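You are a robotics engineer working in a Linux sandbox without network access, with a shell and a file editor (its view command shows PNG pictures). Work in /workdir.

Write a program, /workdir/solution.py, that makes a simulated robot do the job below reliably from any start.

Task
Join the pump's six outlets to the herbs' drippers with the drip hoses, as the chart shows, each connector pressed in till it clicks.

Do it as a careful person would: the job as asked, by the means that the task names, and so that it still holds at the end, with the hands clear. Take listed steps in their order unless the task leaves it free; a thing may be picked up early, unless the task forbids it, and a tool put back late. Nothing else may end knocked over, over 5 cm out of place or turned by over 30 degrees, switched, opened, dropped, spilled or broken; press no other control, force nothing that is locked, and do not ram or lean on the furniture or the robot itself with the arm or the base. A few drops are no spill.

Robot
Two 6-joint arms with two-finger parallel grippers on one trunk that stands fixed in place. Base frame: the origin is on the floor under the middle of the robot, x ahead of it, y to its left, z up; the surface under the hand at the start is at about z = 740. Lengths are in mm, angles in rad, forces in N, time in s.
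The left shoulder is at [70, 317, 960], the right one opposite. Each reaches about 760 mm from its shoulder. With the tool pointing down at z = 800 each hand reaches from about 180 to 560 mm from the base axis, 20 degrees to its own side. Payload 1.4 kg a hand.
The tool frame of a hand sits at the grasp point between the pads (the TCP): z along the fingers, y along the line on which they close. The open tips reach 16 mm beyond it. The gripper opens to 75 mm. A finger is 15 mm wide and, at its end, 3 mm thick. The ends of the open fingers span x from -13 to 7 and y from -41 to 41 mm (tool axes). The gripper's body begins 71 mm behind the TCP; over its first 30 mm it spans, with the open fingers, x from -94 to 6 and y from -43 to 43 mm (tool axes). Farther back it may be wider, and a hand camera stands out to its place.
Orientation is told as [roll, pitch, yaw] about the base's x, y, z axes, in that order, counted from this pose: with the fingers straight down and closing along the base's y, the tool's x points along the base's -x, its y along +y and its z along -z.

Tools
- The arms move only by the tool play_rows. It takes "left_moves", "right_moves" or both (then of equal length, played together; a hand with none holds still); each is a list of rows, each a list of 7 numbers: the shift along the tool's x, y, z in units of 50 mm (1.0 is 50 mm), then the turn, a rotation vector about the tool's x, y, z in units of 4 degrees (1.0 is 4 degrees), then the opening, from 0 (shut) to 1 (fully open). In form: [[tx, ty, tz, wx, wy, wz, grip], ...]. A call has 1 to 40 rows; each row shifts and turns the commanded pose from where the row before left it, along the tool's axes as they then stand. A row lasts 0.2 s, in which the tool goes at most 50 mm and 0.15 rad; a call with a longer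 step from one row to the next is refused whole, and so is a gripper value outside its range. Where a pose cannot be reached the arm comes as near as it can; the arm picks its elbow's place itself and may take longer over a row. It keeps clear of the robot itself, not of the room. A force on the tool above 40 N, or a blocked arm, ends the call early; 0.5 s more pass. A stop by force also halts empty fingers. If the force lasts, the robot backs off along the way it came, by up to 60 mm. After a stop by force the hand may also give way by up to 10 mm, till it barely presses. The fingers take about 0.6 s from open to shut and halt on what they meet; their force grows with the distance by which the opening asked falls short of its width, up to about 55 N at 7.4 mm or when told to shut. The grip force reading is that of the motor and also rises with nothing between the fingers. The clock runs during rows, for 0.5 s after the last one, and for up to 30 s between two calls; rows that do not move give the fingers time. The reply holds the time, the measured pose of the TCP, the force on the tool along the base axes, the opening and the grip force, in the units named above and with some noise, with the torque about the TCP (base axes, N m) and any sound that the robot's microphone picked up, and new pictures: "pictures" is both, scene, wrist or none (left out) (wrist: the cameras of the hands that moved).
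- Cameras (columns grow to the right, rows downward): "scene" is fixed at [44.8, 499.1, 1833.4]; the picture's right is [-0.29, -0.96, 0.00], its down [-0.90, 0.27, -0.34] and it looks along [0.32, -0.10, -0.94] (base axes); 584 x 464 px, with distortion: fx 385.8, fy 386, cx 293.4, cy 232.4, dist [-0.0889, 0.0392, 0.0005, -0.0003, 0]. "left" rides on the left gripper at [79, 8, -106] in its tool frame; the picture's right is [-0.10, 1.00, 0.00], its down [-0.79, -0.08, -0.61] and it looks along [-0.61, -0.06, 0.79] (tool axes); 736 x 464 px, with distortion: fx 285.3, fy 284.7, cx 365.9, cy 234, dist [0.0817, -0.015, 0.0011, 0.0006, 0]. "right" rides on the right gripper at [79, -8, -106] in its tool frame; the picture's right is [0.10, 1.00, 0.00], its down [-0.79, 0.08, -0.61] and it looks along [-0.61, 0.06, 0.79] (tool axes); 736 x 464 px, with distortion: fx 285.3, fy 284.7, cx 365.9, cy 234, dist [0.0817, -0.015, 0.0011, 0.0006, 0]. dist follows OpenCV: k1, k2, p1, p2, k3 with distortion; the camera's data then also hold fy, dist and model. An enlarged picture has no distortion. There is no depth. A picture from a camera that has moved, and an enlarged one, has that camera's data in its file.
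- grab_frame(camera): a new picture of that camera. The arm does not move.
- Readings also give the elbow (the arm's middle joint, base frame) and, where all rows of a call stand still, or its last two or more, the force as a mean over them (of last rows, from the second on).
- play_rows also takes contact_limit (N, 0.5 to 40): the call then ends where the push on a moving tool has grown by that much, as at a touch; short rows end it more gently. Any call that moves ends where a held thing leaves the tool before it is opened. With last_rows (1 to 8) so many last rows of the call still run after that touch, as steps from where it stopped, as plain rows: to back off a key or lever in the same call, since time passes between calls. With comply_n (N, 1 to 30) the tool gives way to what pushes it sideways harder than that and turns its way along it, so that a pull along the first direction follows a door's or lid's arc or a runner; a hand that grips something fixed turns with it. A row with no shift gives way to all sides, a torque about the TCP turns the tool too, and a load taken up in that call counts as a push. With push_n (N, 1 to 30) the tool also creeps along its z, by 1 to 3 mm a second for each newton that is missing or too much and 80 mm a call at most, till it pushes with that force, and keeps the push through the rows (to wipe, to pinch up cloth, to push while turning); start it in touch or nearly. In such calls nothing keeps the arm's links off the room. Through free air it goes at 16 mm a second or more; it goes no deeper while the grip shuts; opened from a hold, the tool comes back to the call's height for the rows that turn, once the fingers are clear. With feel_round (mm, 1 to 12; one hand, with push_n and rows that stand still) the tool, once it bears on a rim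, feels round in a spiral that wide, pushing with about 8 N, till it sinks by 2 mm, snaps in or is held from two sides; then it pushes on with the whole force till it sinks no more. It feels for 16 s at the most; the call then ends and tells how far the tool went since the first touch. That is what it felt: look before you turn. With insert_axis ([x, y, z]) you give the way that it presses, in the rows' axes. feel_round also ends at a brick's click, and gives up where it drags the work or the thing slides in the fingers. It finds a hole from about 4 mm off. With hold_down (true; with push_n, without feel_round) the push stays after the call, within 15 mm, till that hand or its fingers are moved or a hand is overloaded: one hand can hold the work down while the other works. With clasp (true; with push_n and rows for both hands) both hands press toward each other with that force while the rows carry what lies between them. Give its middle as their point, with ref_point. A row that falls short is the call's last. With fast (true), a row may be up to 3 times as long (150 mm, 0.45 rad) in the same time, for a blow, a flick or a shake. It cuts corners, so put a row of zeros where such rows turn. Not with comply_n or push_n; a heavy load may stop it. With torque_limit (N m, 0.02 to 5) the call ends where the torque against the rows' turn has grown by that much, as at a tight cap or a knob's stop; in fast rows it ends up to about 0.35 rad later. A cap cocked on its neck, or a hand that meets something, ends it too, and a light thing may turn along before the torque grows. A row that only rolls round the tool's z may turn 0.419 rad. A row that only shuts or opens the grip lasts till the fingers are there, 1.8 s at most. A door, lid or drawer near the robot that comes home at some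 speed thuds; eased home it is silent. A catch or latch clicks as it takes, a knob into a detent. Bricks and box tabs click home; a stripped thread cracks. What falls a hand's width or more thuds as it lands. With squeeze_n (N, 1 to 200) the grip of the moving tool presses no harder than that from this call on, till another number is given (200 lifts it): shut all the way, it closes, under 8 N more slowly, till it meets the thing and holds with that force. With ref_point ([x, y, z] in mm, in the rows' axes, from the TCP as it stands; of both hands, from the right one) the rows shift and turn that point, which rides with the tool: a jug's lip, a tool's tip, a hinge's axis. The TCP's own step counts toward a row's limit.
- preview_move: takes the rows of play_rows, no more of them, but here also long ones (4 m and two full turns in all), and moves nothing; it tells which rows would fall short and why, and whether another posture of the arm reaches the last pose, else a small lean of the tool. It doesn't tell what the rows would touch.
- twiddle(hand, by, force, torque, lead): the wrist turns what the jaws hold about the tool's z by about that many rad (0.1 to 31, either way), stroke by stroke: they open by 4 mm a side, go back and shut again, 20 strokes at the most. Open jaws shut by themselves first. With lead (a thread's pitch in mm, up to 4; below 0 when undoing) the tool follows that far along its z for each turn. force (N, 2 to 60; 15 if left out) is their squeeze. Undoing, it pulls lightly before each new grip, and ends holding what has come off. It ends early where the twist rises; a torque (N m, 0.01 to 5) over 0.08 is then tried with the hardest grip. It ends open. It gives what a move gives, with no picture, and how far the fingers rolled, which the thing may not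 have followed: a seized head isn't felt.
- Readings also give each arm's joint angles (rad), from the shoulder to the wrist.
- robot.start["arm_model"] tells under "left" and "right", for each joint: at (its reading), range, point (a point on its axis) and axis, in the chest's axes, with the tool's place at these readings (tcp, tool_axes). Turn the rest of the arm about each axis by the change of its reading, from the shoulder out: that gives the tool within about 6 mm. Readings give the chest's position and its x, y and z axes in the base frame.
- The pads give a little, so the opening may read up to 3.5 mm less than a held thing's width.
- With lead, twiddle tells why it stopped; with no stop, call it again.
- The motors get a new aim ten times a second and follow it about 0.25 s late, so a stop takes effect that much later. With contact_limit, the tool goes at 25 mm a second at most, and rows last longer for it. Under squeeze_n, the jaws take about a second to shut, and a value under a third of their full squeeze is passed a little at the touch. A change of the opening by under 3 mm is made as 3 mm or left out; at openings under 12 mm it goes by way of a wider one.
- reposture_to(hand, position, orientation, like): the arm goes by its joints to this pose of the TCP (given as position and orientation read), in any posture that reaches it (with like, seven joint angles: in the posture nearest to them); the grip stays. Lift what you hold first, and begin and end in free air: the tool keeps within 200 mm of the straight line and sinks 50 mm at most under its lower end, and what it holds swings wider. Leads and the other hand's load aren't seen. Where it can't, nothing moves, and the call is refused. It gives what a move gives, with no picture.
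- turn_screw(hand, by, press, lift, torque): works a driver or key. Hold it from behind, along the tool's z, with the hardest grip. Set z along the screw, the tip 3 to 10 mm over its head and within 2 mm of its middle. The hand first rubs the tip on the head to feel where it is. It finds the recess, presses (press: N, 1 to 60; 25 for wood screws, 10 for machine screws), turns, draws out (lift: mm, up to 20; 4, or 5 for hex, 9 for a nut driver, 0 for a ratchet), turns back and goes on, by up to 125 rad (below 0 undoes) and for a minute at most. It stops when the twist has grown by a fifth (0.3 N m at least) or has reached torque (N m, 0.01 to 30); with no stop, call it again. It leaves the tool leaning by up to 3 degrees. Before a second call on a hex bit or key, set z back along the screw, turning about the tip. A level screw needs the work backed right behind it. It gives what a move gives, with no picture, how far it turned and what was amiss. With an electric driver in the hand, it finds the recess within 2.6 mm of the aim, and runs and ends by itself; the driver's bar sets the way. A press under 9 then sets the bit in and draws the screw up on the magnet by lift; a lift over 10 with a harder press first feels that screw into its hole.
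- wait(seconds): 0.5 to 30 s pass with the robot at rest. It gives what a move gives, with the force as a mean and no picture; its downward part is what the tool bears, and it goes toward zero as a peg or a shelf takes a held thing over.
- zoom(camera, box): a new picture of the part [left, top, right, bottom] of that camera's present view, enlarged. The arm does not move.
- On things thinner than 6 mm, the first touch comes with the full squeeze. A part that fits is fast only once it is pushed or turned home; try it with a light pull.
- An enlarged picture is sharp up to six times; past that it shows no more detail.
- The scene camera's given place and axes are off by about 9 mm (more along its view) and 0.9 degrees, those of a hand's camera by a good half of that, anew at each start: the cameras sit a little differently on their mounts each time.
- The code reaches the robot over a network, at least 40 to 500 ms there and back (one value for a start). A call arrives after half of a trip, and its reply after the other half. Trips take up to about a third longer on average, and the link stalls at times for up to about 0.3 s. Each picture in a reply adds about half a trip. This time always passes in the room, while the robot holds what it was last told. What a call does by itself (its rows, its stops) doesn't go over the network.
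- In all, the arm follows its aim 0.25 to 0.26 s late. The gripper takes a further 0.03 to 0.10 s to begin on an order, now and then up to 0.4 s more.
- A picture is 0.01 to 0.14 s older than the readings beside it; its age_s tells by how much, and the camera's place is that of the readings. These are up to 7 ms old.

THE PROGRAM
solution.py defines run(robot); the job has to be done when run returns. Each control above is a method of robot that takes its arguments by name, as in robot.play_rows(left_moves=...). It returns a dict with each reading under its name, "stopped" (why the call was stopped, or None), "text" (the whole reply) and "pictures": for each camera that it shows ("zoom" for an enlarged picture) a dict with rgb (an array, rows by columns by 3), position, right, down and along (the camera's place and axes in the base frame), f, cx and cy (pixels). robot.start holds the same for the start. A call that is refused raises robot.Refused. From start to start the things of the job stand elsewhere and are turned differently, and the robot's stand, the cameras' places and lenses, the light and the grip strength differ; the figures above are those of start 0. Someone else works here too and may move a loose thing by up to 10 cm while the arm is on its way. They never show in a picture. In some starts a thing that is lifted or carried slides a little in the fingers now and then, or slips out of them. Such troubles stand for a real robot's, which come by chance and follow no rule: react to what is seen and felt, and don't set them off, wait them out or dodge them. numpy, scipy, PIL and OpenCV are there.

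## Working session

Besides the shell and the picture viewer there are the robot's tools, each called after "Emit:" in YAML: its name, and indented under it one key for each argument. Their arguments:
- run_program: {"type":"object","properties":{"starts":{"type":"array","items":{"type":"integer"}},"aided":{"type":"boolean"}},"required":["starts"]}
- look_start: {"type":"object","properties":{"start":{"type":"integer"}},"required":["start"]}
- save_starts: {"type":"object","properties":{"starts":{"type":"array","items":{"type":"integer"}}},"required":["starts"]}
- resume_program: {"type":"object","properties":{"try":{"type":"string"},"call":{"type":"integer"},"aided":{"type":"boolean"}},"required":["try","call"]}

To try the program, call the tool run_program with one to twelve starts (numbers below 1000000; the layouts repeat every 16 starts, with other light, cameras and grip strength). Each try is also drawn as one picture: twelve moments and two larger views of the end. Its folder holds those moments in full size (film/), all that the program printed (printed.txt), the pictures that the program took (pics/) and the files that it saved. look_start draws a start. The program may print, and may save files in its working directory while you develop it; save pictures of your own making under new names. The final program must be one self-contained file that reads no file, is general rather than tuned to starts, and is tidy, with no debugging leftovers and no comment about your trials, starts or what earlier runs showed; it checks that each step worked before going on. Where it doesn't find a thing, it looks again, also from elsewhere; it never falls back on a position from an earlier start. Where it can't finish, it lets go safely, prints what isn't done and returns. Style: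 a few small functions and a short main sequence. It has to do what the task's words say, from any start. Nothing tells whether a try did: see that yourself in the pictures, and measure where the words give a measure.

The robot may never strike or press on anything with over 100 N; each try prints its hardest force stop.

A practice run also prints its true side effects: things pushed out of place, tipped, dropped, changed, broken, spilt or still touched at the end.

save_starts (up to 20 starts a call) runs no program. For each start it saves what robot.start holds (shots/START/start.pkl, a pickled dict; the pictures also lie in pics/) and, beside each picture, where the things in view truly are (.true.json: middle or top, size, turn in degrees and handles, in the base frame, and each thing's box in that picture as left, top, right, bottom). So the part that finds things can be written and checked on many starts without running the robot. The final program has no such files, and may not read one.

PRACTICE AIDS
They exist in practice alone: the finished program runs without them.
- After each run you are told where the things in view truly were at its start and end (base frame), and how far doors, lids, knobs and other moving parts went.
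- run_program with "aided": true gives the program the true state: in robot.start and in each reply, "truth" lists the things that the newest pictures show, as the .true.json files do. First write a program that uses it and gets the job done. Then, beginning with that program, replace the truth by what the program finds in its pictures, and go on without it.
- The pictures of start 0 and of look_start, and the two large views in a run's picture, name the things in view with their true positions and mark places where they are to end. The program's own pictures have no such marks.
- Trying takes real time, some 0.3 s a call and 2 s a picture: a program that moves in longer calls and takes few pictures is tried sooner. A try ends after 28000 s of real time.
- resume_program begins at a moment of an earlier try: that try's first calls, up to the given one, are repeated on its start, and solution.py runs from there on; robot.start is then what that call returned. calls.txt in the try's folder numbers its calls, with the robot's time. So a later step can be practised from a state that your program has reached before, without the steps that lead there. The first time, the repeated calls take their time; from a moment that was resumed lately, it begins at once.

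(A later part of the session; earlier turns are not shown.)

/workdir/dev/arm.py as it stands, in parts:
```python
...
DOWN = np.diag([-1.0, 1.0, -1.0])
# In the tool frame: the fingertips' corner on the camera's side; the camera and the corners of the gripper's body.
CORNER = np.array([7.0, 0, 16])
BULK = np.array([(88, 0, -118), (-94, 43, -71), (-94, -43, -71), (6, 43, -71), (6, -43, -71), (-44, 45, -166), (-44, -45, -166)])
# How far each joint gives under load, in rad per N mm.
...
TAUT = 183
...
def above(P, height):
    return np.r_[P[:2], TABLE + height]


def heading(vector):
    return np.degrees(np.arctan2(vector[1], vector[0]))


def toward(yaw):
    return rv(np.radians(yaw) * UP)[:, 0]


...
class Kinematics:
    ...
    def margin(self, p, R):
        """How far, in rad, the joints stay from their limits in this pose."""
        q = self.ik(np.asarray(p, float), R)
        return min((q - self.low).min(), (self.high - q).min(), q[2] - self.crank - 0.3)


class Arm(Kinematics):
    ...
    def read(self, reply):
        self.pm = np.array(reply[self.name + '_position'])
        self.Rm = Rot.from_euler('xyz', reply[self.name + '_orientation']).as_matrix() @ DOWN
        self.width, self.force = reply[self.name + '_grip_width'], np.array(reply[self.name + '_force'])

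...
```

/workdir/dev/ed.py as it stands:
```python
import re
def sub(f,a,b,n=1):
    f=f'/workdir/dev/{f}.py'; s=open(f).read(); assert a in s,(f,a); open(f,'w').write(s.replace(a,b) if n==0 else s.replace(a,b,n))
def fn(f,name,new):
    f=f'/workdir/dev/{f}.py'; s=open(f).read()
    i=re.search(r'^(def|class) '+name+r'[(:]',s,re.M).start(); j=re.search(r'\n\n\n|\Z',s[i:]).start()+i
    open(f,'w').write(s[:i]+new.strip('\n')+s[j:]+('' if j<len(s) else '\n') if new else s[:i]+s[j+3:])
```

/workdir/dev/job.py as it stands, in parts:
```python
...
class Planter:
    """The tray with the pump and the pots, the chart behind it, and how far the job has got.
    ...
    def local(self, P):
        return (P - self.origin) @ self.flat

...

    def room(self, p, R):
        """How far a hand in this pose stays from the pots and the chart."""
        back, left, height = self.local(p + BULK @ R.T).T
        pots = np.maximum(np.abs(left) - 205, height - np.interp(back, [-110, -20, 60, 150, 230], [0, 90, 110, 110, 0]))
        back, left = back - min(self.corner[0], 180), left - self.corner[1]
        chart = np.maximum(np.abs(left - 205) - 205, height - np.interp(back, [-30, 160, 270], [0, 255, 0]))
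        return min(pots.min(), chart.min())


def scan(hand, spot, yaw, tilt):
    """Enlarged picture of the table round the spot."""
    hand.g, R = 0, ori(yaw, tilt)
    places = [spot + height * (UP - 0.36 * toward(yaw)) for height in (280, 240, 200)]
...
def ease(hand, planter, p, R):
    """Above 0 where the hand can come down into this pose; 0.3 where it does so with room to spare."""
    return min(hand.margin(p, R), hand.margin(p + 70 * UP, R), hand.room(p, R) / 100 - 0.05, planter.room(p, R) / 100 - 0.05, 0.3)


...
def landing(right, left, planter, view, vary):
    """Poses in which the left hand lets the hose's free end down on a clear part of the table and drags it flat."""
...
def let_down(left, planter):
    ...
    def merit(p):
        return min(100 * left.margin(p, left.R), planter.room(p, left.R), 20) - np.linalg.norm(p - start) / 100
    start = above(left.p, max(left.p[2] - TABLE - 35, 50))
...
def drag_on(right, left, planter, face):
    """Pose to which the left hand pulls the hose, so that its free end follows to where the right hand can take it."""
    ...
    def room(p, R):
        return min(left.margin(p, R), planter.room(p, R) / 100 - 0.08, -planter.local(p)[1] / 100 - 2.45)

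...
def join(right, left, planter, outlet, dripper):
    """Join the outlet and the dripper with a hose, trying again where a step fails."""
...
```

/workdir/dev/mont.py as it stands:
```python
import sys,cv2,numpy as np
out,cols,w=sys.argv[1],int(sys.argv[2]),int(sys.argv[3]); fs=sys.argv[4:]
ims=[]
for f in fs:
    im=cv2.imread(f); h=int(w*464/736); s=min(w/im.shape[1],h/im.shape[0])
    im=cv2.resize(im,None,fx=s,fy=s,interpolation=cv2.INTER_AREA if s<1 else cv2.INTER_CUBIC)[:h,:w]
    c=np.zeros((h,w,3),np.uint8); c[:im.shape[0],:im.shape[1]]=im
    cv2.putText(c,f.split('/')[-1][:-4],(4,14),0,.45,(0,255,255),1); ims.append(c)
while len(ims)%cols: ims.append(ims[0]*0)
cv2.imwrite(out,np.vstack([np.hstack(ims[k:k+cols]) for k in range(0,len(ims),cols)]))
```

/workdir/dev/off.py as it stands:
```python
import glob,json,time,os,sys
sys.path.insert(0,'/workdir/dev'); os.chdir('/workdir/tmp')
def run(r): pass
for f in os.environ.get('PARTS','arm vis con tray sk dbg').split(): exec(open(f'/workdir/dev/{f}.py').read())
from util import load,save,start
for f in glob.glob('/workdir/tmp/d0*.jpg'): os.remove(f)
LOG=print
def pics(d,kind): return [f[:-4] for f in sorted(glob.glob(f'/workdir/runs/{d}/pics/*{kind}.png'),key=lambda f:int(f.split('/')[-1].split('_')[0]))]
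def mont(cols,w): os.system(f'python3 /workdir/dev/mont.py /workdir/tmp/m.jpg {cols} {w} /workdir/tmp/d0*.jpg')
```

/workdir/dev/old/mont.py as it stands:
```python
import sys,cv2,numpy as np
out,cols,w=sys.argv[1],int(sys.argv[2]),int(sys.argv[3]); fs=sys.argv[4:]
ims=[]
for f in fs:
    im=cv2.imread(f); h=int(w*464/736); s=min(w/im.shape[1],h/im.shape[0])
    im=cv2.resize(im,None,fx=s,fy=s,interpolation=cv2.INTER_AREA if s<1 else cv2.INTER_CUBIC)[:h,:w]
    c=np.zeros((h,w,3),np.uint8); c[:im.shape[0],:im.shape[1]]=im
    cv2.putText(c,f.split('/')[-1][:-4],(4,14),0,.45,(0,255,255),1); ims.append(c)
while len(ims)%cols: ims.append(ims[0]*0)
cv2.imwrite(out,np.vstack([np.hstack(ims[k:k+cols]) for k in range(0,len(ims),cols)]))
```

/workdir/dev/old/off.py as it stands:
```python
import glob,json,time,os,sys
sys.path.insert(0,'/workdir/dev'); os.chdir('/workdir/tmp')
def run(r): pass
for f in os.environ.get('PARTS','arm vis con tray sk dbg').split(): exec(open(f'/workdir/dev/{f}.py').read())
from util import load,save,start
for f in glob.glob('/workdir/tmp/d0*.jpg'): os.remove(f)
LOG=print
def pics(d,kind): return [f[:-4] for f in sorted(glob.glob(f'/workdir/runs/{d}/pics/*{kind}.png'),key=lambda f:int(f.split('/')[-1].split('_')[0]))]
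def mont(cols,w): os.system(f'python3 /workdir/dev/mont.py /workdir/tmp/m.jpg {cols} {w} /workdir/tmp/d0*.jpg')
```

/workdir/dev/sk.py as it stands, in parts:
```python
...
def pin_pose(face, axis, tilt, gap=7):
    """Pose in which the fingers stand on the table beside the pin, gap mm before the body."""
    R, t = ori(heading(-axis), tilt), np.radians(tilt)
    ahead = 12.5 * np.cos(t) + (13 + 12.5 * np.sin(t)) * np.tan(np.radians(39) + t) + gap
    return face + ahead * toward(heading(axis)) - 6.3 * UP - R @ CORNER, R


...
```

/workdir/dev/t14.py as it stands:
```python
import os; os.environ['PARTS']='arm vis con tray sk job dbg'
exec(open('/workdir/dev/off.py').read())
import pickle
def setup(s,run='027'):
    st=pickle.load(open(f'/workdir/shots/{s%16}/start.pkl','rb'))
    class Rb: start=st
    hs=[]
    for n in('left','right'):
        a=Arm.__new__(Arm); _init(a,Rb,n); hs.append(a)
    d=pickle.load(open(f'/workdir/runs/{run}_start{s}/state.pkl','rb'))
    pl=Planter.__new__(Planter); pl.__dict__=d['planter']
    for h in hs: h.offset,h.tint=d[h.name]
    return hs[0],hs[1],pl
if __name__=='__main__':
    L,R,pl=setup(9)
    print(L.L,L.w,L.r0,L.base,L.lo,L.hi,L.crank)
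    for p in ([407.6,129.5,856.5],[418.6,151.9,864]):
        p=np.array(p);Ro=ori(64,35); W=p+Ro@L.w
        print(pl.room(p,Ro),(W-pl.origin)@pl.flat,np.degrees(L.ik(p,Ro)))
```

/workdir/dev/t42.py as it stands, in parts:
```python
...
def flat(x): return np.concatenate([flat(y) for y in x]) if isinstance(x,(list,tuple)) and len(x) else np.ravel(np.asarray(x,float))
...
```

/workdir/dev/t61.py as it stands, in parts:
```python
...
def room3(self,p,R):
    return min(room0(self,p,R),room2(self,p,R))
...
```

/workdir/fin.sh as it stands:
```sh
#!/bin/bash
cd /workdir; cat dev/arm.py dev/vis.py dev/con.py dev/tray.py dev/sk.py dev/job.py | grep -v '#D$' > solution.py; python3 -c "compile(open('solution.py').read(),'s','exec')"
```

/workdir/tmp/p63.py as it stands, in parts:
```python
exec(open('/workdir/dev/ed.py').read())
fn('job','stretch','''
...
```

```bash
cd /workdir; cat > dev/t62.py <<'EOF'
exec(open('/workdir/dev/t61.py').read().split("tot=0")[0])
from multiprocessing import Pool
def litter(*a): return 0
def chance(s): return 0
def LOG(*a): pass
def job(a):
    run,s=a
    try: L,R,pl=setup(s,run)
    except Exception: return ''
    out=[]
    for rm in (room0,room3):
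        Planter.room=rm
        for vary in (0,1):
            R.curl=False
            P=landing(R,L,pl,None,vary); yaw=round(heading(-P[-1][1][:,0])); spot=P[-1][0]-170*toward(yaw)
            out.append(((spot-pl.bench)[:2].round().tolist(),yaw,round(min(room3(pl,*q) for q in P[-4:])),round(ease(R,pl,*pin_pose(above(spot,7)+[-20-35*vary,25,0],-toward(yaw),-32)),2)))
    return f'{s%16} {out}'
with Pool(6) as p: print('\n'.join(p.map(job,[('054',s) for s in (400,401,402,403,404,406,407,409,410,411,414,415)]+[('051',s) for s in (264,268,269)])))
EOF
time python3 dev/t62.py 2>&1 | cut -c1-220
```

```text
0 [([-15.0, -90.0], 55, 1, np.float64(0.19)), ([0.0, -90.0], 65, 19, np.float64(0.23)), ([-30.0, -90.0], 65, 19, np.float64(0.27)), ([0.0, -90.0], 65, 19, np.float64(0.23))]
1 [([-15.0, -90.0], 65, 19, 0.3), ([15.0, -70.0], 65, 13, 0.3), ([-15.0, -90.0], 65, 19, 0.3), ([15.0, -70.0], 65, 13, 0.3)]
2 [([0.0, -90.0], 55, 16, 0.3), ([0.0, -90.0], 65, 19, np.float64(0.23)), ([-15.0, -90.0], 65, 19, 0.3), ([0.0, -90.0], 65, 19, np.float64(0.23))]
3 [([-45.0, -90.0], 55, 27, np.float64(0.29)), ([0.0, -90.0], 65, 19, 0.3), ([-45.0, -90.0], 55, 27, np.float64(0.29)), ([0.0, -90.0], 65, 19, 0.3)]
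4 [([-15.0, -90.0], 55, 6, 0.3), ([0.0, -90.0], 65, 19, 0.3), ([-45.0, -90.0], 65, 19, np.float64(0.24)), ([0.0, -90.0], 65, 19, 0.3)]
6 [([0.0, -90.0], 55, 1, 0.3), ([15.0, -90.0], 55, -18, np.float64(0.14)), ([-15.0, -90.0], 55, 21, np.float64(0.19)), ([0.0, -70.0], 55, 2, np.float64(-0.01))]
7 [([0.0, -90.0], 55, 72, 0.3), ([0.0, -90.0], 65, 39, np.float64(0.23)), ([0.0, -90.0], 55, 72, 0.3), ([0.0, -90.0], 65, 39, np.float64(0.23))]
9 [([0.0, -90.0], 55, 37, 0.3), ([0.0, -90.0], 65, 19, np.float64(0.23)), ([0.0, -90.0], 55, 37, 0.3), ([0.0, -90.0], 65, 19, np.float64(0.23))]
10 [([-15.0, -90.0], 55, 23, 0.3), ([15.0, -90.0], 65, 19, 0.3), ([-15.0, -90.0], 55, 23, 0.3), ([15.0, -90.0], 65, 19, 0.3)]
11 [([-30.0, -90.0], 55, 27, np.float64(0.22)), ([-15.0, -90.0], 65, 19, np.float64(0.26)), ([-30.0, -90.0], 55, 27, np.float64(0.22)), ([-15.0, -90.0], 65, 19, np.float64(0.26))]
14 [([-15.0, -90.0], 55, 23, np.float64(0.24)), ([0.0, -90.0], 65, 19, np.float64(0.27)), ([-15.0, -90.0], 55, 23, np.float64(0.24)), ([0.0, -90.0], 65, 19, np.float64(0.27))]
15 [([-15.0, -90.0], 55, -8, np.float64(0.19)), ([0.0, -90.0], 65, 19, np.float64(0.23)), ([-15.0, -90.0], 65, 19, 0.3), ([0.0, -90.0], 65, 19, np.float64(0.23))]
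8 [([-15.0, -90.0], 55, -6, np.float64(0.19)), ([0.0, -90.0], 65, 19, np.float64(0.23)), ([-30.0, -90.0], 65, 19, np.float64(0.27)), ([0.0, -90.0], 65, 19, np.float64(0.23))]
12 [([-45.0, -90.0], 55, 26, np.float64(0.29)), ([-15.0, -90.0], 65, 19, 0.3), ([-45.0, -90.0], 55, 26, np.float64(0.29)), ([-15.0, -90.0], 65, 19, 0.3)]
13 [([-15.0, -90.0], 55, 31, 0.3), ([-15.0, -90.0], 65, 19, np.float64(0.23)), ([-15.0, -90.0], 55, 31, 0.3), ([-15.0, -90.0], 65, 19, np.float64(0.23))]
real	0m8.814s
user	0m16.957s
sys	0m0.112s
```

```bash
cd /workdir; cp dev/job.py dev/old/v56/job57.py; cat > tmp/p64.py <<'EOF'
exec(open('/workdir/dev/ed.py').read())
sub('job','''    def room(self, p, R):
        """How far a hand in this pose stays from the pots and the chart."""
        back, left, height = self.local(p + BULK @ R.T).T''','''    def room(self, p, R, bulk=BULK):
        """How far a hand in this pose stays from the pots and the chart."""
        back, left, height = self.local(p + bulk @ R.T).T''')
sub('job','''        return min(pots.min(), chart.min())
''','''        return min(pots.min(), chart.min())

    def room_behind(self, p, R):
        """The same for a hand that leans toward the chart, with the motor that then stands out behind its wrist."""
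        return min(self.room(p, R), self.room(p + 100 * self.flat[:, 0], R, WRIST))
''')
sub('job','''min(100 * left.margin(p, left.R), planter.room(p, left.R), 20)''','''min(100 * left.margin(p, left.R), planter.room_behind(p, left.R), 20)''')
sub('job','''min(left.margin(p, R), planter.room(p, R) / 100 - 0.08, -planter''','''min(left.margin(p, R), planter.room_behind(p, R) / 100 - 0.08, -planter''')
sub('arm','''# In the tool frame: the fingertips' corner on the camera's side; the camera and the corners of the gripper's body.
CORNER = np.array([7.0, 0, 16])
BULK = np.array([(88, 0, -118), (-94, 43, -71), (-94, -43, -71), (6, 43, -71), (6, -43, -71), (-44, 45, -166), (-44, -45, -166)])''',
'''# In the tool frame: the fingertips' corner on the camera's side; the wrist's sides; these, the camera and the gripper's body.
CORNER = np.array([7.0, 0, 16])
WRIST = np.array([(-44, 45, -166), (-44, -45, -166)])
BULK = np.array([*WRIST, (88, 0, -118), (-94, 43, -71), (-94, -43, -71), (6, 43, -71), (6, -43, -71)])''')
EOF
grep -n 'BULK' dev/{arm,vis,con,tray,sk,job}.py
```

```text
dev/arm.py:24:BULK = np.array([(88, 0, -118), (-94, 43, -71), (-94, -43, -71), (6, 43, -71), (6, -43, -71), (-44, 45, -166), (-44, -45, -166)])
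dev/arm.py:187:        x, y, z = (p + BULK @ R.T).T
dev/job.py:96:        back, left, height = self.local(p + BULK @ R.T).T
```

```bash
cd /workdir; python3 - <<'EOF'
s=open('tmp/p64.py').read()
s=s.replace("the wrist's sides; these, the camera and the gripper's body.","the wrist's sides; the camera, the gripper's body and the wrist.")
s=s.replace("BULK = np.array([*WRIST, (88, 0, -118), (-94, 43, -71), (-94, -43, -71), (6, 43, -71), (6, -43, -71)])","BULK = np.array([(88, 0, -118), (-94, 43, -71), (-94, -43, -71), (6, 43, -71), (6, -43, -71), *WRIST])")
exec(s)
EOF
cat > dev/t63.py <<'EOF'
exec(open('/workdir/dev/t14.py').read().split("if __name__")[0])
from multiprocessing import Pool
rb=Planter.room_behind
def let_down(l,p): return None
def job(a):
    run,s=a
    L,R,pl=setup(s,run); out=[]
    for rm in (Planter.room,rb):
        Planter.room_behind=rm; o=[]
        for x,y in product((-90,-60,-20),(-90,-40,20)):
            face=above(pl.bench+[x,y,0],7); q=drag_on(R,L,pl,face)
            if q is None: o.append(None); continue
            d=q[0]-face; way=heading(d); pull=np.linalg.norm(d[:2])-TAUT
            o.append((round(pull),round(way),int(100*ease(R,pl,*pin_pose(above(face+pull*toward(way),7),-toward(way),-32)))))
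        out.append(o)
    return f'{s%16} {out[0]}\n   {out[1]}'
with Pool(6) as p: print('\n'.join(p.map(job,[('054',s) for s in (400,401,402,403,404,406,411,415)])))
EOF
time python3 dev/t63.py 2>&1 | cut -c1-220
```

```text
0 [(100, 50, 17), (25, 65, -1), (50, 30, -38), (25, 65, 27), (25, 60, 18), (25, 35, -24), (25, 65, 30), (25, 55, 30), None]
   [(100, 50, 17), (25, 65, -1), (50, 30, -38), (25, 65, 27), (25, 60, 18), (25, 35, -24), (25, 65, 30), (25, 55, 30), None]
1 [(25, 65, 30), (25, 60, 28), (50, 35, 6), (25, 65, 30), (25, 60, 30), (25, 35, 15), (25, 65, 30), (25, 60, 30), None]
   [(25, 65, 30), (25, 60, 28), (50, 35, 6), (25, 65, 30), (25, 60, 30), (25, 35, 15), (25, 65, 30), (25, 60, 30), None]
2 [(75, 65, 19), (100, 40, 10), (75, 30, -16), (25, 65, 27), (25, 60, 18), (50, 30, -8), (25, 65, 30), (25, 60, 30), None]
   [(75, 65, 19), (100, 40, 10), (75, 30, -16), (25, 65, 27), (25, 60, 18), (50, 30, -8), (25, 65, 30), (25, 60, 30), None]
3 [(25, 65, 30), (25, 60, 28), (50, 35, 6), (25, 65, 30), (25, 60, 30), (25, 35, 15), (25, 65, 30), (25, 60, 30), None]
   [(25, 65, 30), (25, 60, 28), (50, 35, 6), (25, 65, 30), (25, 60, 30), (25, 35, 15), (25, 65, 30), (25, 60, 30), None]
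4 [(25, 85, 19), (100, 40, 21), (75, 30, -5), (25, 65, 30), (25, 60, 29), (50, 35, 7), (25, 65, 30), (25, 60, 30), (25, 40, 30)]
   [(25, 85, 19), (100, 40, 21), (75, 30, -5), (25, 65, 30), (25, 60, 29), (50, 35, 7), (25, 65, 30), (25, 60, 30), (25, 40, 30)]
6 [(75, 65, 19), (25, 65, -1), (75, 10, -26), (25, 65, 27), (25, 60, 18), (25, 10, -46), (25, 70, 30), (25, 60, 30), None]
   [(75, 65, 19), (25, 65, -1), (75, 10, -26), (25, 70, 27), (25, 60, 18), (25, 10, -46), (25, 80, 30), (25, 60, 30), None]
11 [(25, 75, 20), (25, 65, 16), (50, 35, -16), (25, 65, 30), (25, 60, 30), (25, 40, 0), (25, 65, 30), (25, 60, 30), None]
   [(25, 75, 20), (25, 65, 16), (50, 35, -16), (25, 65, 30), (25, 60, 30), (25, 40, 0), (25, 65, 30), (25, 60, 30), None]
15 [(75, 65, 19), (100, 40, 10), (75, 25, -20), (25, 65, 27), (25, 60, 18), (50, 30, -8), (25, 65, 30), (25, 55, 30), None]
   [(75, 65, 19), (100, 40, 10), (75, 25, -20), (25, 65, 27), (25, 60, 18), (50, 30, -8), (25, 65, 30), (25, 60, 30), None]
real	0m6.259s
user	0m11.662s
sys	0m0.127s
```

```bash
cd /workdir; mkdir -p dev/old/v60; cp dev/{arm,vis,con,tray,sk,job}.py dev/old/v60/; ./fin.sh; python3 dev/lint.py; wc solution.py; grep -n -E 'LOG|DRAW|SCN|STATE|RING|dbg' solution.py | head; awk 'length>130' solution.py | wc -l
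```

```text
unused def run
unused global run
unknown attrs set()
 1625 10407 75558 solution.py
0
```

Emit:
run_program:
  starts: [620,621,622,623,624,625,626,627,628,629,630,632]

```text
start 620: the program ran to its end; ended at 1447 s after 1060 calls; force stops 0; side effects: none; picture: runs/060_start620/film.png
truly, at the start (base frame, mm): drip hose middle [502.0, -115.0, 742.0]; hose connector middle [408.0, -135.0, 747.0], turned 88.0 degrees; hose connector middle [408.0, -95.0, 747.0], turned -87.0 degrees; drip hose middle [387.0, 601.0, 742.0]; hose connector middle [376.0, 696.0, 747.0], turned -8.0 degrees; hose connector middle [416.0, 692.0, 747.0], turned 177.0 degrees; drip hose middle [467.0, 625.0, 742.0]; hose connector middle [457.0, 720.0, 747.0], turned -9.0 degrees; hose connector middle [497.0, 716.0, 747.0], turned 176.0 degrees; drip hose middle [548.0, 613.0, 742.0]; hose connector middle [528.0, 707.0, 747.0], turned -2.0 degrees; hose connector middle [568.0, 707.0, 747.0], turned -177.0 degrees; drip hose middle [545.0, 18.0, 742.0]; hose connector middle [452.0, -6.0, 747.0], turned 90.0 degrees; hose connector middle [451.0, 35.0, 747.0], turned -85.0 degrees; drip hose middle [502.0, -183.0, 742.0]
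truly, at the end (base frame, mm): drip hose middle [427.0, 372.0, 848.0]; hose connector middle [415.0, 385.0, 833.0], turned -12.0 degrees; hose connector middle [343.0, 385.0, 807.0], turned -69.0 degrees; drip hose middle [422.0, 159.0, 845.0]; hose connector middle [347.0, 185.0, 807.0], turned 109.0 degrees; hose connector middle [419.0, 187.0, 833.0], turned -12.0 degrees; drip hose middle [376.0, 253.0, 861.0]; hose connector middle [345.0, 305.0, 807.0], turned -97.0 degrees; drip hose middle [384.0, 198.0, 889.0]; hose connector middle [420.0, 121.0, 834.0], turned -18.0 degrees; hose connector middle [345.0, 265.0, 807.0], turned -124.0 degrees; drip hose middle [424.0, 389.0, 851.0]; hose connector middle [414.0, 451.0, 833.0], turned -21.0 degrees; hose connector middle [344.0, 345.0, 807.0], turned -24.0 degrees; drip hose middle [419.0, 250.0, 829.0]; hose connector middle [346.0, 224.0, 807.0], turned 135.0 degrees

start 621: the program ran to its end; ended at 1883 s after 1036 calls; force stops 1, the hardest at 45 N; side effects: none; picture: runs/060_start621/film.png
truly, at the start (base frame, mm): drip hose middle [513.0, -68.0, 743.0]; hose connector middle [420.0, -91.0, 747.0], turned 38.0 degrees; hose connector middle [420.0, -51.0, 747.0], turned -40.0 degrees; drip hose middle [340.0, 670.0, 742.0]; hose connector middle [323.0, 764.0, 747.0], turned -4.0 degrees; hose connector middle [363.0, 763.0, 747.0], turned -179.0 degrees; drip hose middle [427.0, 659.0, 742.0]; hose connector middle [405.0, 752.0, 747.0], turned -1.0 degrees; hose connector middle [445.0, 753.0, 747.0], turned -176.0 degrees; drip hose middle [500.0, 678.0, 742.0]; hose connector middle [476.0, 771.0, 747.0], turned 0.0 degrees; hose connector middle [517.0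, 772.0, 747.0], turned -176.0 degrees; drip hose middle [440.0, -11.0, 744.0]; hose connector middle [348.0, 17.0, 747.0], turned -119.0 degrees; hose connector middle [368.0, 52.0, 747.0], turned -114.0 degrees; drip hose middle [381.0, -103.0, 742.0]
truly, at the end (base frame, mm): drip hose middle [355.0, 405.0, 861.0]; hose connector middle [289.0, 439.0, 807.0], turned 105.0 degrees; hose connector middle [361.0, 442.0, 833.0], turned -23.0 degrees; drip hose middle [364.0, 211.0, 835.0]; hose connector middle [298.0, 239.0, 807.0], turned 131.0 degrees; hose connector middle [370.0, 244.0, 833.0], turned -13.0 degrees; drip hose middle [347.0, 292.0, 861.0]; hose connector middle [293.0, 359.0, 807.0], turned 51.0 degrees; hose connector middle [367.0, 310.0, 833.0], turned -13.0 degrees; drip hose middle [315.0, 230.0, 873.0]; hose connector middle [294.0, 319.0, 807.0], turned 53.0 degrees; hose connector middle [373.0, 178.0, 833.0], turned -12.0 degrees; drip hose middle [367.0, 308.0, 830.0]; hose connector middle [296.0, 279.0, 807.0], turned 168.0 degrees; hose connector middle [364.0, 375.0, 834.0], turned -16.0 degrees; drip hose middle [368.0, 437.0, 852.0]

start 622: the program ran to its end; ended at 1543 s after 1071 calls; force stops 0; side effects: none; picture: runs/060_start622/film.png
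truly, at the start (base frame, mm): drip hose middle [452.0, -63.0, 744.0]; hose connector middle [358.0, -85.0, 747.0], turned 75.0 degrees; hose connector middle [358.0, -45.0, 747.0], turned -43.0 degrees; drip hose middle [359.0, 640.0, 742.0]; hose connector middle [321.0, 728.0, 747.0], turned 9.0 degrees; hose connector middle [361.0, 737.0, 747.0], turned -166.0 degrees; drip hose middle [416.0, 677.0, 742.0]; hose connector middle [397.0, 772.0, 747.0], turned -4.0 degrees; hose connector middle [437.0, 770.0, 747.0], turned -177.0 degrees; drip hose middle [498.0, 663.0, 742.0]; hose connector middle [478.0, 756.0, 747.0], turned -2.0 degrees; hose connector middle [518.0, 756.0, 747.0], turned -178.0 degrees; drip hose middle [394.0, -14.0, 743.0]; hose connector middle [301.0, 12.0, 747.0], turned 58.0 degrees; hose connector middle [321.0, 47.0, 747.0], turned -101.0 degrees; drip hose middle [452.0, -133.0, 742.0]
truly, at the end (base frame, mm): drip hose middle [399.0, 313.0, 848.0]; hose connector middle [388.0, 377.0, 833.0], turned -34.0 degrees; hose connector middle [321.0, 280.0, 807.0], turned -11.0 degrees; drip hose middle [357.0, 252.0, 890.0]; hose connector middle [397.0, 179.0, 833.0], turned -26.0 degrees; hose connector middle [318.0, 320.0, 807.0], turned -103.0 degrees; drip hose middle [394.0, 216.0, 863.0]; hose connector middle [394.0, 245.0, 833.0], turned -29.0 degrees; hose connector middle [322.0, 240.0, 807.0], turned -76.0 degrees; drip hose middle [374.0, 298.0, 862.0]; hose connector middle [317.0, 360.0, 807.0], turned 68.0 degrees; hose connector middle [391.0, 311.0, 833.0], turned -16.0 degrees; drip hose middle [387.0, 445.0, 841.0]; hose connector middle [315.0, 400.0, 807.0], turned 161.0 degrees; hose connector middle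 [382.0, 508.0, 834.0], turned -26.0 degrees; drip hose middle [376.0, 403.0, 862.0]

start 623: the program ran to its end; ended at 1585 s after 983 calls; force stops 0; side effects: none; picture: runs/060_start623/film.png
truly, at the start (base frame, mm): drip hose middle [383.0, -74.0, 742.0]; hose connector middle [289.0, -89.0, 747.0], turned 85.0 degrees; hose connector middle [291.0, -49.0, 747.0], turned -91.0 degrees; drip hose middle [354.0, 678.0, 742.0]; hose connector middle [326.0, 769.0, 747.0], turned 3.0 degrees; hose connector middle [367.0, 772.0, 747.0], turned -173.0 degrees; drip hose middle [434.0, 680.0, 742.0]; hose connector middle [406.0, 771.0, 747.0], turned 3.0 degrees; hose connector middle [446.0, 775.0, 747.0], turned -172.0 degrees; drip hose middle [505.0, 668.0, 742.0]; hose connector middle [487.0, 761.0, 747.0], turned -3.0 degrees; drip hose middle [456.0, -11.0, 742.0]; hose connector middle [364.0, 16.0, 747.0], turned 59.0 degrees; hose connector middle [384.0, 52.0, 747.0], turned -116.0 degrees; drip hose middle [503.0, -178.0, 742.0]; hose connector middle [412.0, -151.0, 747.0], turned 59.0 degrees
truly, at the end (base frame, mm): drip hose middle [369.0, 388.0, 863.0]; hose connector middle [308.0, 430.0, 807.0], turned 97.0 degrees; hose connector middle [380.0, 425.0, 833.0], turned -22.0 degrees; drip hose middle [355.0, 279.0, 862.0]; hose connector middle [304.0, 350.0, 807.0], turned 39.0 degrees; hose connector middle [373.0, 293.0, 833.0], turned -16.0 degrees; drip hose middle [362.0, 190.0, 844.0]; hose connector middle [297.0, 230.0, 807.0], turned 89.0 degrees; hose connector middle [369.0, 227.0, 833.0], turned -13.0 degrees; drip hose middle [323.0, 212.0, 870.0]; hose connector middle [301.0, 310.0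, 807.0], turned 53.0 degrees; drip hose middle [386.0, 424.0, 848.0]; hose connector middle [384.0, 491.0, 833.0], turned -41.0 degrees; hose connector middle [306.0, 390.0, 807.0], turned 4.0 degrees; drip hose middle [379.0, 292.0, 848.0]; hose connector middle [376.0, 359.0, 833.0], turned -38.0 degrees

start 624: the program ran to its end; ended at 2393 s after 1564 calls; force stops 0; side effects: none; picture: runs/060_start624/film.png
truly, at the start (base frame, mm): drip hose middle [376.0, -34.0, 743.0]; hose connector middle [292.0, -78.0, 747.0], turned 93.0 degrees; hose connector middle [281.0, -40.0, 747.0], turned -72.0 degrees; drip hose middle [314.0, 666.0, 742.0]; hose connector middle [318.0, 762.0, 747.0], turned -16.0 degrees; hose connector middle [357.0, 752.0, 747.0], turned 168.0 degrees; drip hose middle [398.0, 677.0, 742.0]; hose connector middle [402.0, 773.0, 747.0], turned -17.0 degrees; hose connector middle [441.0, 763.0, 747.0], turned 168.0 degrees; drip hose middle [505.0, 661.0, 742.0]; hose connector middle [486.0, 754.0, 747.0], turned -3.0 degrees; hose connector middle [526.0, 754.0, 747.0], turned -178.0 degrees; drip hose middle [444.0, -9.0, 743.0]; hose connector middle [356.0, 28.0, 747.0], turned 48.0 degrees; hose connector middle [379.0, 61.0, 747.0], turned -81.0 degrees; drip hose middle [515.0, -126.0, 742.0]
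truly, at the end (base frame, mm): drip hose middle [384.0, 389.0, 858.0]; hose connector middle [322.0, 431.0, 807.0], turned 90.0 degrees; hose connector middle [394.0, 427.0, 833.0], turned -34.0 degrees; drip hose middle [314.0, 666.0, 742.0]; hose connector middle [318.0, 762.0, 747.0], turned -16.0 degrees; hose connector middle [357.0, 752.0, 747.0], turned 168.0 degrees; drip hose middle [396.0, -102.0, 759.0]; hose connector middle [362.0, -111.0, 752.0], turned 80.0 degrees; hose connector middle [347.0, -78.0, 762.0], turned 38.0 degrees; drip hose middle [382.0, 196.0, 851.0]; hose connector middle [312.0, 232.0, 807.0], turned 107.0 degrees; hose connector middle [383.0, 229.0, 834.0], turned -10.0 degrees; drip hose middle [400.0, 430.0, 839.0]; hose connector middle [320.0, 392.0, 807.0], turned 125.0 degrees; hose connector middle [397.0, 493.0, 833.0], turned -17.0 degrees; drip hose middle [396.0, 299.0, 840.0]
A step has failed: a connector is not where it was.
A step has failed: a connector is not where it was.
Outlet 3 is not joined to its dripper.
Outlet 4 is not joined to its dripper.

start 625: the program ran to its end; ended at 1838 s after 1173 calls; force stops 0; side effects: none; picture: runs/060_start625/film.png
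truly, at the start (base frame, mm): drip hose middle [499.0, -119.0, 744.0]; hose connector middle [406.0, -120.0, 748.0], turned 54.0 degrees; hose connector middle [408.0, -95.0, 747.0], turned 74.0 degrees; drip hose middle [387.0, 600.0, 742.0]; hose connector middle [377.0, 695.0, 747.0], turned -9.0 degrees; hose connector middle [417.0, 691.0, 747.0], turned 176.0 degrees; drip hose middle [476.0, 627.0, 742.0]; hose connector middle [455.0, 720.0, 747.0], turned -1.0 degrees; hose connector middle [495.0, 721.0, 747.0], turned -177.0 degrees; drip hose middle [570.0, 619.0, 742.0]; hose connector middle [540.0, 709.0, 747.0], turned 4.0 degrees; hose connector middle [580.0, 714.0, 747.0], turned -171.0 degrees; drip hose middle [520.0, -33.0, 742.0]; hose connector middle [425.0, -45.0, 747.0], turned 83.0 degrees; hose connector middle [429.0, -5.0, 747.0], turned -93.0 degrees; drip hose middle [440.0, -155.0, 743.0]
truly, at the end (base frame, mm): drip hose middle [425.0, 357.0, 850.0]; hose connector middle [409.0, 422.0, 833.0], turned -32.0 degrees; hose connector middle [350.0, 310.0, 807.0], turned -14.0 degrees; drip hose middle [450.0, 134.0, 840.0]; hose connector middle [369.0, 151.0, 807.0], turned -77.0 degrees; drip hose middle [408.0, 206.0, 850.0]; hose connector middle [355.0, 270.0, 807.0], turned 58.0 degrees; hose connector middle [432.0, 226.0, 833.0], turned -18.0 degrees; drip hose middle [385.0, 142.0, 869.0]; hose connector middle [359.0, 230.0, 807.0], turned 54.0 degrees; hose connector middle [448.0, 95.0, 833.0], turned -17.0 degrees; drip hose middle [433.0, 221.0, 830.0]; hose connector middle [364.0, 190.0, 807.0], turned 167.0 degrees; hose connector middle [425.0, 291.0, 833.0], turned -31.0 degrees; drip hose middle [427.0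, 333.0, 845.0]; hose connector middle [417.0, 357.0, 833.0], turned -19.0 degrees

start 626: the program ran to its end; ended at 2060 s after 1291 calls; force stops 0; side effects: none; picture: runs/060_start626/film.png
truly, at the start (base frame, mm): drip hose middle [377.0, -65.0, 742.0]; hose connector middle [282.0, -78.0, 747.0], turned 83.0 degrees; hose connector middle [285.0, -38.0, 747.0], turned -92.0 degrees; drip hose middle [299.0, 645.0, 742.0]; hose connector middle [316.0, 739.0, 747.0], turned -25.0 degrees; hose connector middle [354.0, 724.0, 747.0], turned 160.0 degrees; drip hose middle [430.0, 663.0, 742.0]; hose connector middle [410.0, 756.0, 747.0], turned -2.0 degrees; hose connector middle [450.0, 756.0, 747.0], turned -178.0 degrees; drip hose middle [506.0, 684.0, 742.0]; hose connector middle [483.0, 777.0, 747.0], turned 0.0 degrees; hose connector middle [523.0, 778.0, 747.0], turned -176.0 degrees; drip hose middle [470.0, 62.0, 744.0]; hose connector middle [377.0, 46.0, 747.0], turned -70.0 degrees; hose connector middle [376.0, 85.0, 747.0], turned 94.0 degrees; drip hose middle [454.0, -164.0, 742.0]
truly, at the end (base frame, mm): drip hose middle [374.0, 427.0, 839.0]; hose connector middle [298.0, 384.0, 807.0], turned 144.0 degrees; hose connector middle [369.0, 489.0, 833.0], turned -11.0 degrees; drip hose middle [351.0, 273.0, 864.0]; hose connector middle [298.0, 344.0, 807.0], turned 18.0 degrees; hose connector middle [369.0, 291.0, 833.0], turned -32.0 degrees; drip hose middle [374.0, 195.0, 845.0]; hose connector middle [298.0, 224.0, 807.0], turned 71.0 degrees; hose connector middle [370.0, 225.0, 833.0], turned -15.0 degrees; drip hose middle [319.0, 222.0, 883.0]; hose connector middle [297.0, 304.0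, 807.0], turned 34.0 degrees; hose connector middle [369.0, 159.0, 833.0], turned -21.0 degrees; drip hose middle [361.0, 388.0, 859.0]; hose connector middle [297.0, 424.0, 807.0], turned 103.0 degrees; hose connector middle [369.0, 423.0, 833.0], turned -32.0 degrees; drip hose middle [371.0, 290.0, 829.0]

start 627: the program ran to its end; ended at 1734 s after 1117 calls; force stops 0; side effects: none; picture: runs/060_start627/film.png
truly, at the start (base frame, mm): drip hose middle [426.0, -112.0, 742.0]; hose connector middle [342.0, -157.0, 747.0], turned 104.0 degrees; hose connector middle [331.0, -118.0, 747.0], turned -72.0 degrees; drip hose middle [427.0, 619.0, 744.0]; hose connector middle [386.0, 705.0, 747.0], turned 11.0 degrees; hose connector middle [424.0, 715.0, 747.0], turned 15.0 degrees; drip hose middle [482.0, 613.0, 742.0]; hose connector middle [460.0, 706.0, 747.0], turned -2.0 degrees; hose connector middle [500.0, 706.0, 747.0], turned -177.0 degrees; drip hose middle [556.0, 624.0, 742.0]; hose connector middle [534.0, 716.0, 747.0], turned -1.0 degrees; hose connector middle [574.0, 717.0, 747.0], turned -176.0 degrees; drip hose middle [547.0, 64.0, 745.0]; hose connector middle [475.0, 3.0, 747.0], turned -60.0 degrees; hose connector middle [454.0, 37.0, 747.0], turned 123.0 degrees; drip hose middle [590.0, -178.0, 742.0]
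truly, at the end (base frame, mm): drip hose middle [431.0, 390.0, 852.0]; hose connector middle [417.0, 453.0, 833.0], turned -26.0 degrees; hose connector middle [352.0, 344.0, 807.0], turned -10.0 degrees; drip hose middle [409.0, 241.0, 856.0]; hose connector middle [355.0, 304.0, 807.0], turned 92.0 degrees; hose connector middle [430.0, 256.0, 833.0], turned -32.0 degrees; drip hose middle [446.0, 172.0, 847.0]; hose connector middle [434.0, 190.0, 833.0], turned -20.0 degrees; hose connector middle [363.0, 184.0, 807.0], turned -52.0 degrees; drip hose middle [400.0, 200.0, 888.0]; hose connector middle [438.0, 124.0, 833.0], turned -19.0 degrees; hose connector middle [356.0, 264.0, 807.0], turned -116.0 degrees; drip hose middle [415.0, 353.0, 863.0]; hose connector middle [350.0, 384.0, 807.0], turned 100.0 degrees; hose connector middle [421.0, 388.0, 833.0], turned -8.0 degrees; drip hose middle [430.0, 255.0, 829.0]

start 628: the program ran to its end; ended at 1530 s after 1020 calls; force stops 0; side effects: none; picture: runs/060_start628/film.png
truly, at the start (base frame, mm): drip hose middle [349.0, -40.0, 743.0]; hose connector middle [253.0, -49.0, 747.0], turned 80.0 degrees; hose connector middle [260.0, -9.0, 747.0], turned 53.0 degrees; drip hose middle [341.0, 655.0, 742.0]; hose connector middle [336.0, 751.0, 747.0], turned -12.0 degrees; hose connector middle [376.0, 744.0, 747.0], turned 173.0 degrees; drip hose middle [430.0, 663.0, 742.0]; hose connector middle [410.0, 756.0, 747.0], turned -2.0 degrees; hose connector middle [450.0, 756.0, 747.0], turned -178.0 degrees; drip hose middle [498.0, 663.0, 742.0]; hose connector middle [478.0, 756.0, 747.0], turned -2.0 degrees; hose connector middle [518.0, 756.0, 747.0], turned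 -178.0 degrees; drip hose middle [522.0, 37.0, 742.0]; hose connector middle [427.0, 25.0, 747.0], turned 84.0 degrees; hose connector middle [430.0, 65.0, 747.0], turned -93.0 degrees; drip hose middle [435.0, -43.0, 743.0]
truly, at the end (base frame, mm): drip hose middle [386.0, 448.0, 848.0]; hose connector middle [306.0, 412.0, 807.0], turned -28.0 degrees; drip hose middle [369.0, 213.0, 844.0]; hose connector middle [374.0, 251.0, 833.0], turned -13.0 degrees; drip hose middle [356.0, 302.0, 862.0]; hose connector middle [305.0, 372.0, 807.0], turned 38.0 degrees; drip hose middle [327.0, 253.0, 886.0]; hose connector middle [303.0, 332.0, 807.0], turned 23.0 degrees; hose connector middle [372.0, 185.0, 834.0], turned -11.0 degrees; drip hose middle [370.0, 408.0, 865.0]; hose connector middle [306.0, 452.0, 807.0], turned 52.0 degrees; hose connector middle [378.0, 449.0, 833.0], turned -32.0 degrees; drip hose middle [381.0, 318.0, 849.0]; hose connector middle [377.0, 383.0, 833.0], turned -21.0 degrees; hose connector middle [303.0, 292.0, 807.0], turned -5.0 degrees; herb watering set middle [352.0, 351.0, 781.0], turned -91.0 degrees

start 629: the program ran to its end; ended at 1557 s after 1002 calls; force stops 0; side effects: none; picture: runs/060_start629/film.png
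truly, at the start (base frame, mm): drip hose middle [370.0, -88.0, 743.0]; hose connector middle [276.0, -105.0, 747.0], turned 9.0 degrees; hose connector middle [277.0, -65.0, 747.0], turned -91.0 degrees; drip hose middle [312.0, 659.0, 742.0]; hose connector middle [311.0, 755.0, 747.0], turned -14.0 degrees; hose connector middle [350.0, 747.0, 747.0], turned 171.0 degrees; drip hose middle [406.0, 676.0, 742.0]; hose connector middle [394.0, 771.0, 747.0], turned -7.0 degrees; hose connector middle [434.0, 768.0, 747.0], turned 178.0 degrees; drip hose middle [514.0, 663.0, 742.0]; hose connector middle [486.0, 754.0, 747.0], turned 3.0 degrees; hose connector middle [526.0, 758.0, 747.0], turned -173.0 degrees; drip hose middle [501.0, 30.0, 742.0]; hose connector middle [415.0, -12.0, 747.0], turned 102.0 degrees; hose connector middle [405.0, 27.0, 747.0], turned -73.0 degrees; drip hose middle [481.0, -115.0, 743.0]
truly, at the end (base frame, mm): drip hose middle [396.0, 294.0, 829.0]; hose connector middle [323.0, 268.0, 807.0], turned 151.0 degrees; hose connector middle [395.0, 361.0, 833.0], turned -32.0 degrees; drip hose middle [378.0, 281.0, 860.0]; hose connector middle [324.0, 348.0, 807.0], turned 39.0 degrees; hose connector middle [395.0, 296.0, 833.0], turned -28.0 degrees; drip hose middle [400.0, 199.0, 845.0]; hose connector middle [324.0, 228.0, 807.0], turned 74.0 degrees; hose connector middle [396.0, 229.0, 833.0], turned -29.0 degrees; drip hose middle [354.0, 235.0, 885.0]; hose connector middle [323.0, 308.0, 807.0], turned 50.0 degrees; hose connector middle [396.0, 164.0, 833.0], turned -28.0 degrees; drip hose middle [402.0, 429.0, 843.0]; hose connector middle [323.0, 388.0, 807.0], turned 119.0 degrees; hose connector middle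 [395.0, 493.0, 833.0], turned -28.0 degrees; drip hose middle [404.0, 404.0, 846.0]

start 630: the program ran to its end; ended at 1456 s after 993 calls; force stops 0; side effects: none; picture: runs/060_start630/film.png
truly, at the start (base frame, mm): drip hose middle [323.0, -15.0, 742.0]; hose connector middle [240.0, -62.0, 747.0], turned 105.0 degrees; hose connector middle [228.0, -24.0, 747.0], turned -70.0 degrees; drip hose middle [303.0, 720.0, 742.0]; hose connector middle [278.0, 812.0, 747.0], turned 1.0 degrees; hose connector middle [318.0, 814.0, 747.0], turned -174.0 degrees; drip hose middle [382.0, 723.0, 743.0]; hose connector middle [358.0, 815.0, 747.0], turned -1.0 degrees; hose connector middle [398.0, 817.0, 747.0], turned -168.0 degrees; drip hose middle [436.0, 726.0, 743.0]; hose connector middle [442.0, 821.0, 747.0], turned 163.0 degrees; hose connector middle [480.0, 810.0, 747.0], turned 168.0 degrees; drip hose middle [460.0, 132.0, 742.0]; hose connector middle [379.0, 82.0, 747.0], turned 107.0 degrees; hose connector middle [365.0, 120.0, 747.0], turned -68.0 degrees; drip hose middle [412.0, -69.0, 742.0]
truly, at the end (base frame, mm): drip hose middle [324.0, 456.0, 859.0]; hose connector middle [258.0, 496.0, 807.0], turned 95.0 degrees; hose connector middle [330.0, 493.0, 833.0], turned -26.0 degrees; drip hose middle [289.0, 308.0, 883.0]; hose connector middle [320.0, 229.0, 833.0], turned -16.0 degrees; hose connector middle [253.0, 376.0, 807.0], turned -124.0 degrees; drip hose middle [317.0, 256.0, 840.0]; hose connector middle [251.0, 296.0, 807.0], turned 51.0 degrees; hose connector middle [323.0, 295.0, 833.0], turned -16.0 degrees; drip hose middle [291.0, 350.0, 862.0]; hose connector middle [325.0,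 361.0, 833.0], turned -9.0 degrees; hose connector middle [255.0, 417.0, 807.0], turned -90.0 degrees; drip hose middle [337.0, 493.0, 849.0]; hose connector middle [333.0, 558.0, 834.0], turned -24.0 degrees; hose connector middle [257.0, 456.0, 807.0], turned 7.0 degrees; drip hose middle [326.0, 362.0, 829.0]

start 632: the program ran to its end; ended at 1362 s after 1033 calls; force stops 0; side effects: none; picture: runs/060_start632/film.png
truly, at the start (base frame, mm): drip hose middle [355.0, -112.0, 742.0]; hose connector middle [263.0, -88.0, 747.0], turned 62.0 degrees; hose connector middle [281.0, -52.0, 747.0], turned -115.0 degrees; drip hose middle [295.0, 661.0, 742.0]; hose connector middle [315.0, 755.0, 747.0], turned -27.0 degrees; hose connector middle [352.0, 738.0, 747.0], turned 158.0 degrees; drip hose middle [419.0, 673.0, 742.0]; hose connector middle [403.0, 768.0, 747.0], turned -5.0 degrees; hose connector middle [443.0, 766.0, 747.0], turned -180.0 degrees; drip hose middle [510.0, 678.0, 742.0]; hose connector middle [482.0, 770.0, 747.0], turned 2.0 degrees; hose connector middle [522.0, 773.0, 747.0], turned -173.0 degrees; drip hose middle [500.0, 23.0, 742.0]; hose connector middle [414.0, -19.0, 747.0], turned 101.0 degrees; hose connector middle [405.0, 20.0, 747.0], turned -74.0 degrees; drip hose middle [431.0, -120.0, 744.0]
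truly, at the end (base frame, mm): drip hose middle [384.0, 316.0, 849.0]; hose connector middle [385.0, 382.0, 833.0], turned -21.0 degrees; hose connector middle [305.0, 296.0, 807.0], turned -32.0 degrees; drip hose middle [346.0, 268.0, 880.0]; hose connector middle [366.0, 185.0, 833.0], turned -19.0 degrees; hose connector middle [308.0, 336.0, 807.0], turned -123.0 degrees; drip hose middle [364.0, 214.0, 841.0]; hose connector middle [301.0, 256.0, 807.0], turned 96.0 degrees; hose connector middle [373.0, 250.0, 833.0], turned -14.0 degrees; drip hose middle [368.0, 307.0, 859.0]; hose connector middle [312.0, 376.0, 807.0], turned 32.0 degrees; hose connector middle [379.0, 316.0, 833.0], turned -12.0 degrees; drip hose middle [400.0, 428.0, 841.0]; hose connector middle [391.0, 447.0, 833.0], turned -15.0 degrees; hose connector middle [320.0, 455.0, 807.0], turned -52.0 degrees; drip hose middle [393.0, 449.0, 837.0]
```

```bash
cd /workdir; cmp <(cat dev/old/v60/{arm,vis,con,tray,sk,job}.py | grep -v '#D$') solution.py && echo same; ls runs/060_start624 runs/060_start624/film; ls runs/060_start624/pics | wc -l; ls runs/060_start624/pics | tail -5; tail -3 runs/060_start624/calls.txt; cat dev/cp.py
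```

```text
same
runs/060_start624:
calls.txt
film
film.png
pics
printed.txt
solution.py

runs/060_start624/film:
00_0s.png
01_59s.png
02_105s.png
03_221s.png
04_348s.png
05_542s.png
06_749s.png
07_922s.png
08_1150s.png
09_1583s.png
10_1947s.png
11_2393s.png
668
985_zoom.png
987_zoom.json
987_zoom.png
992_zoom.json
992_zoom.png
1562 2385.9 s zoom
1563 2391.5 s play_rows
1564 2392.6 s play_rows
import sys,glob,os
# cp.py run cols width call... : montage of the pictures taken at (or next after) these calls; dN = drawn
d,cols,w=sys.argv[1:4]; fs=[]
def table(d):
    R=f'/workdir/runs/{d}'
    calls=[int(l.split()[0]) for l in open(R+'/calls.txt') if l.split()[-1] in('zoom','grab_frame')]
    P=sorted([f for f in glob.glob(R+'/pics/*.png') if not f.split('/')[-1].startswith('000')],key=lambda f:int(f.split('/')[-1].split('_')[0]))
    return dict(zip(calls[-len(P):],P))
os.system('rm -f /workdir/tmp/c_*')
for a in sys.argv[4:]:
    if ':' in a: s,a=a.split(':'); d=d.split('start')[0]+'start'+s
    if a[0]=='d': src=f'/workdir/runs/{d}/d{int(a[1:]):04d}.jpg'; n=a
    else: T=table(d); n=min(k for k in T if k>=int(a)); src=T[n]
    f=f'/workdir/tmp/c_{d.split("start")[1]}_{n}{src[-4:]}'; os.system(f'cp {src} {f}'); fs.append(f)
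os.system(f'python3 /workdir/dev/mont.py /workdir/tmp/m.jpg {cols} {w} '+' '.join(fs))
```

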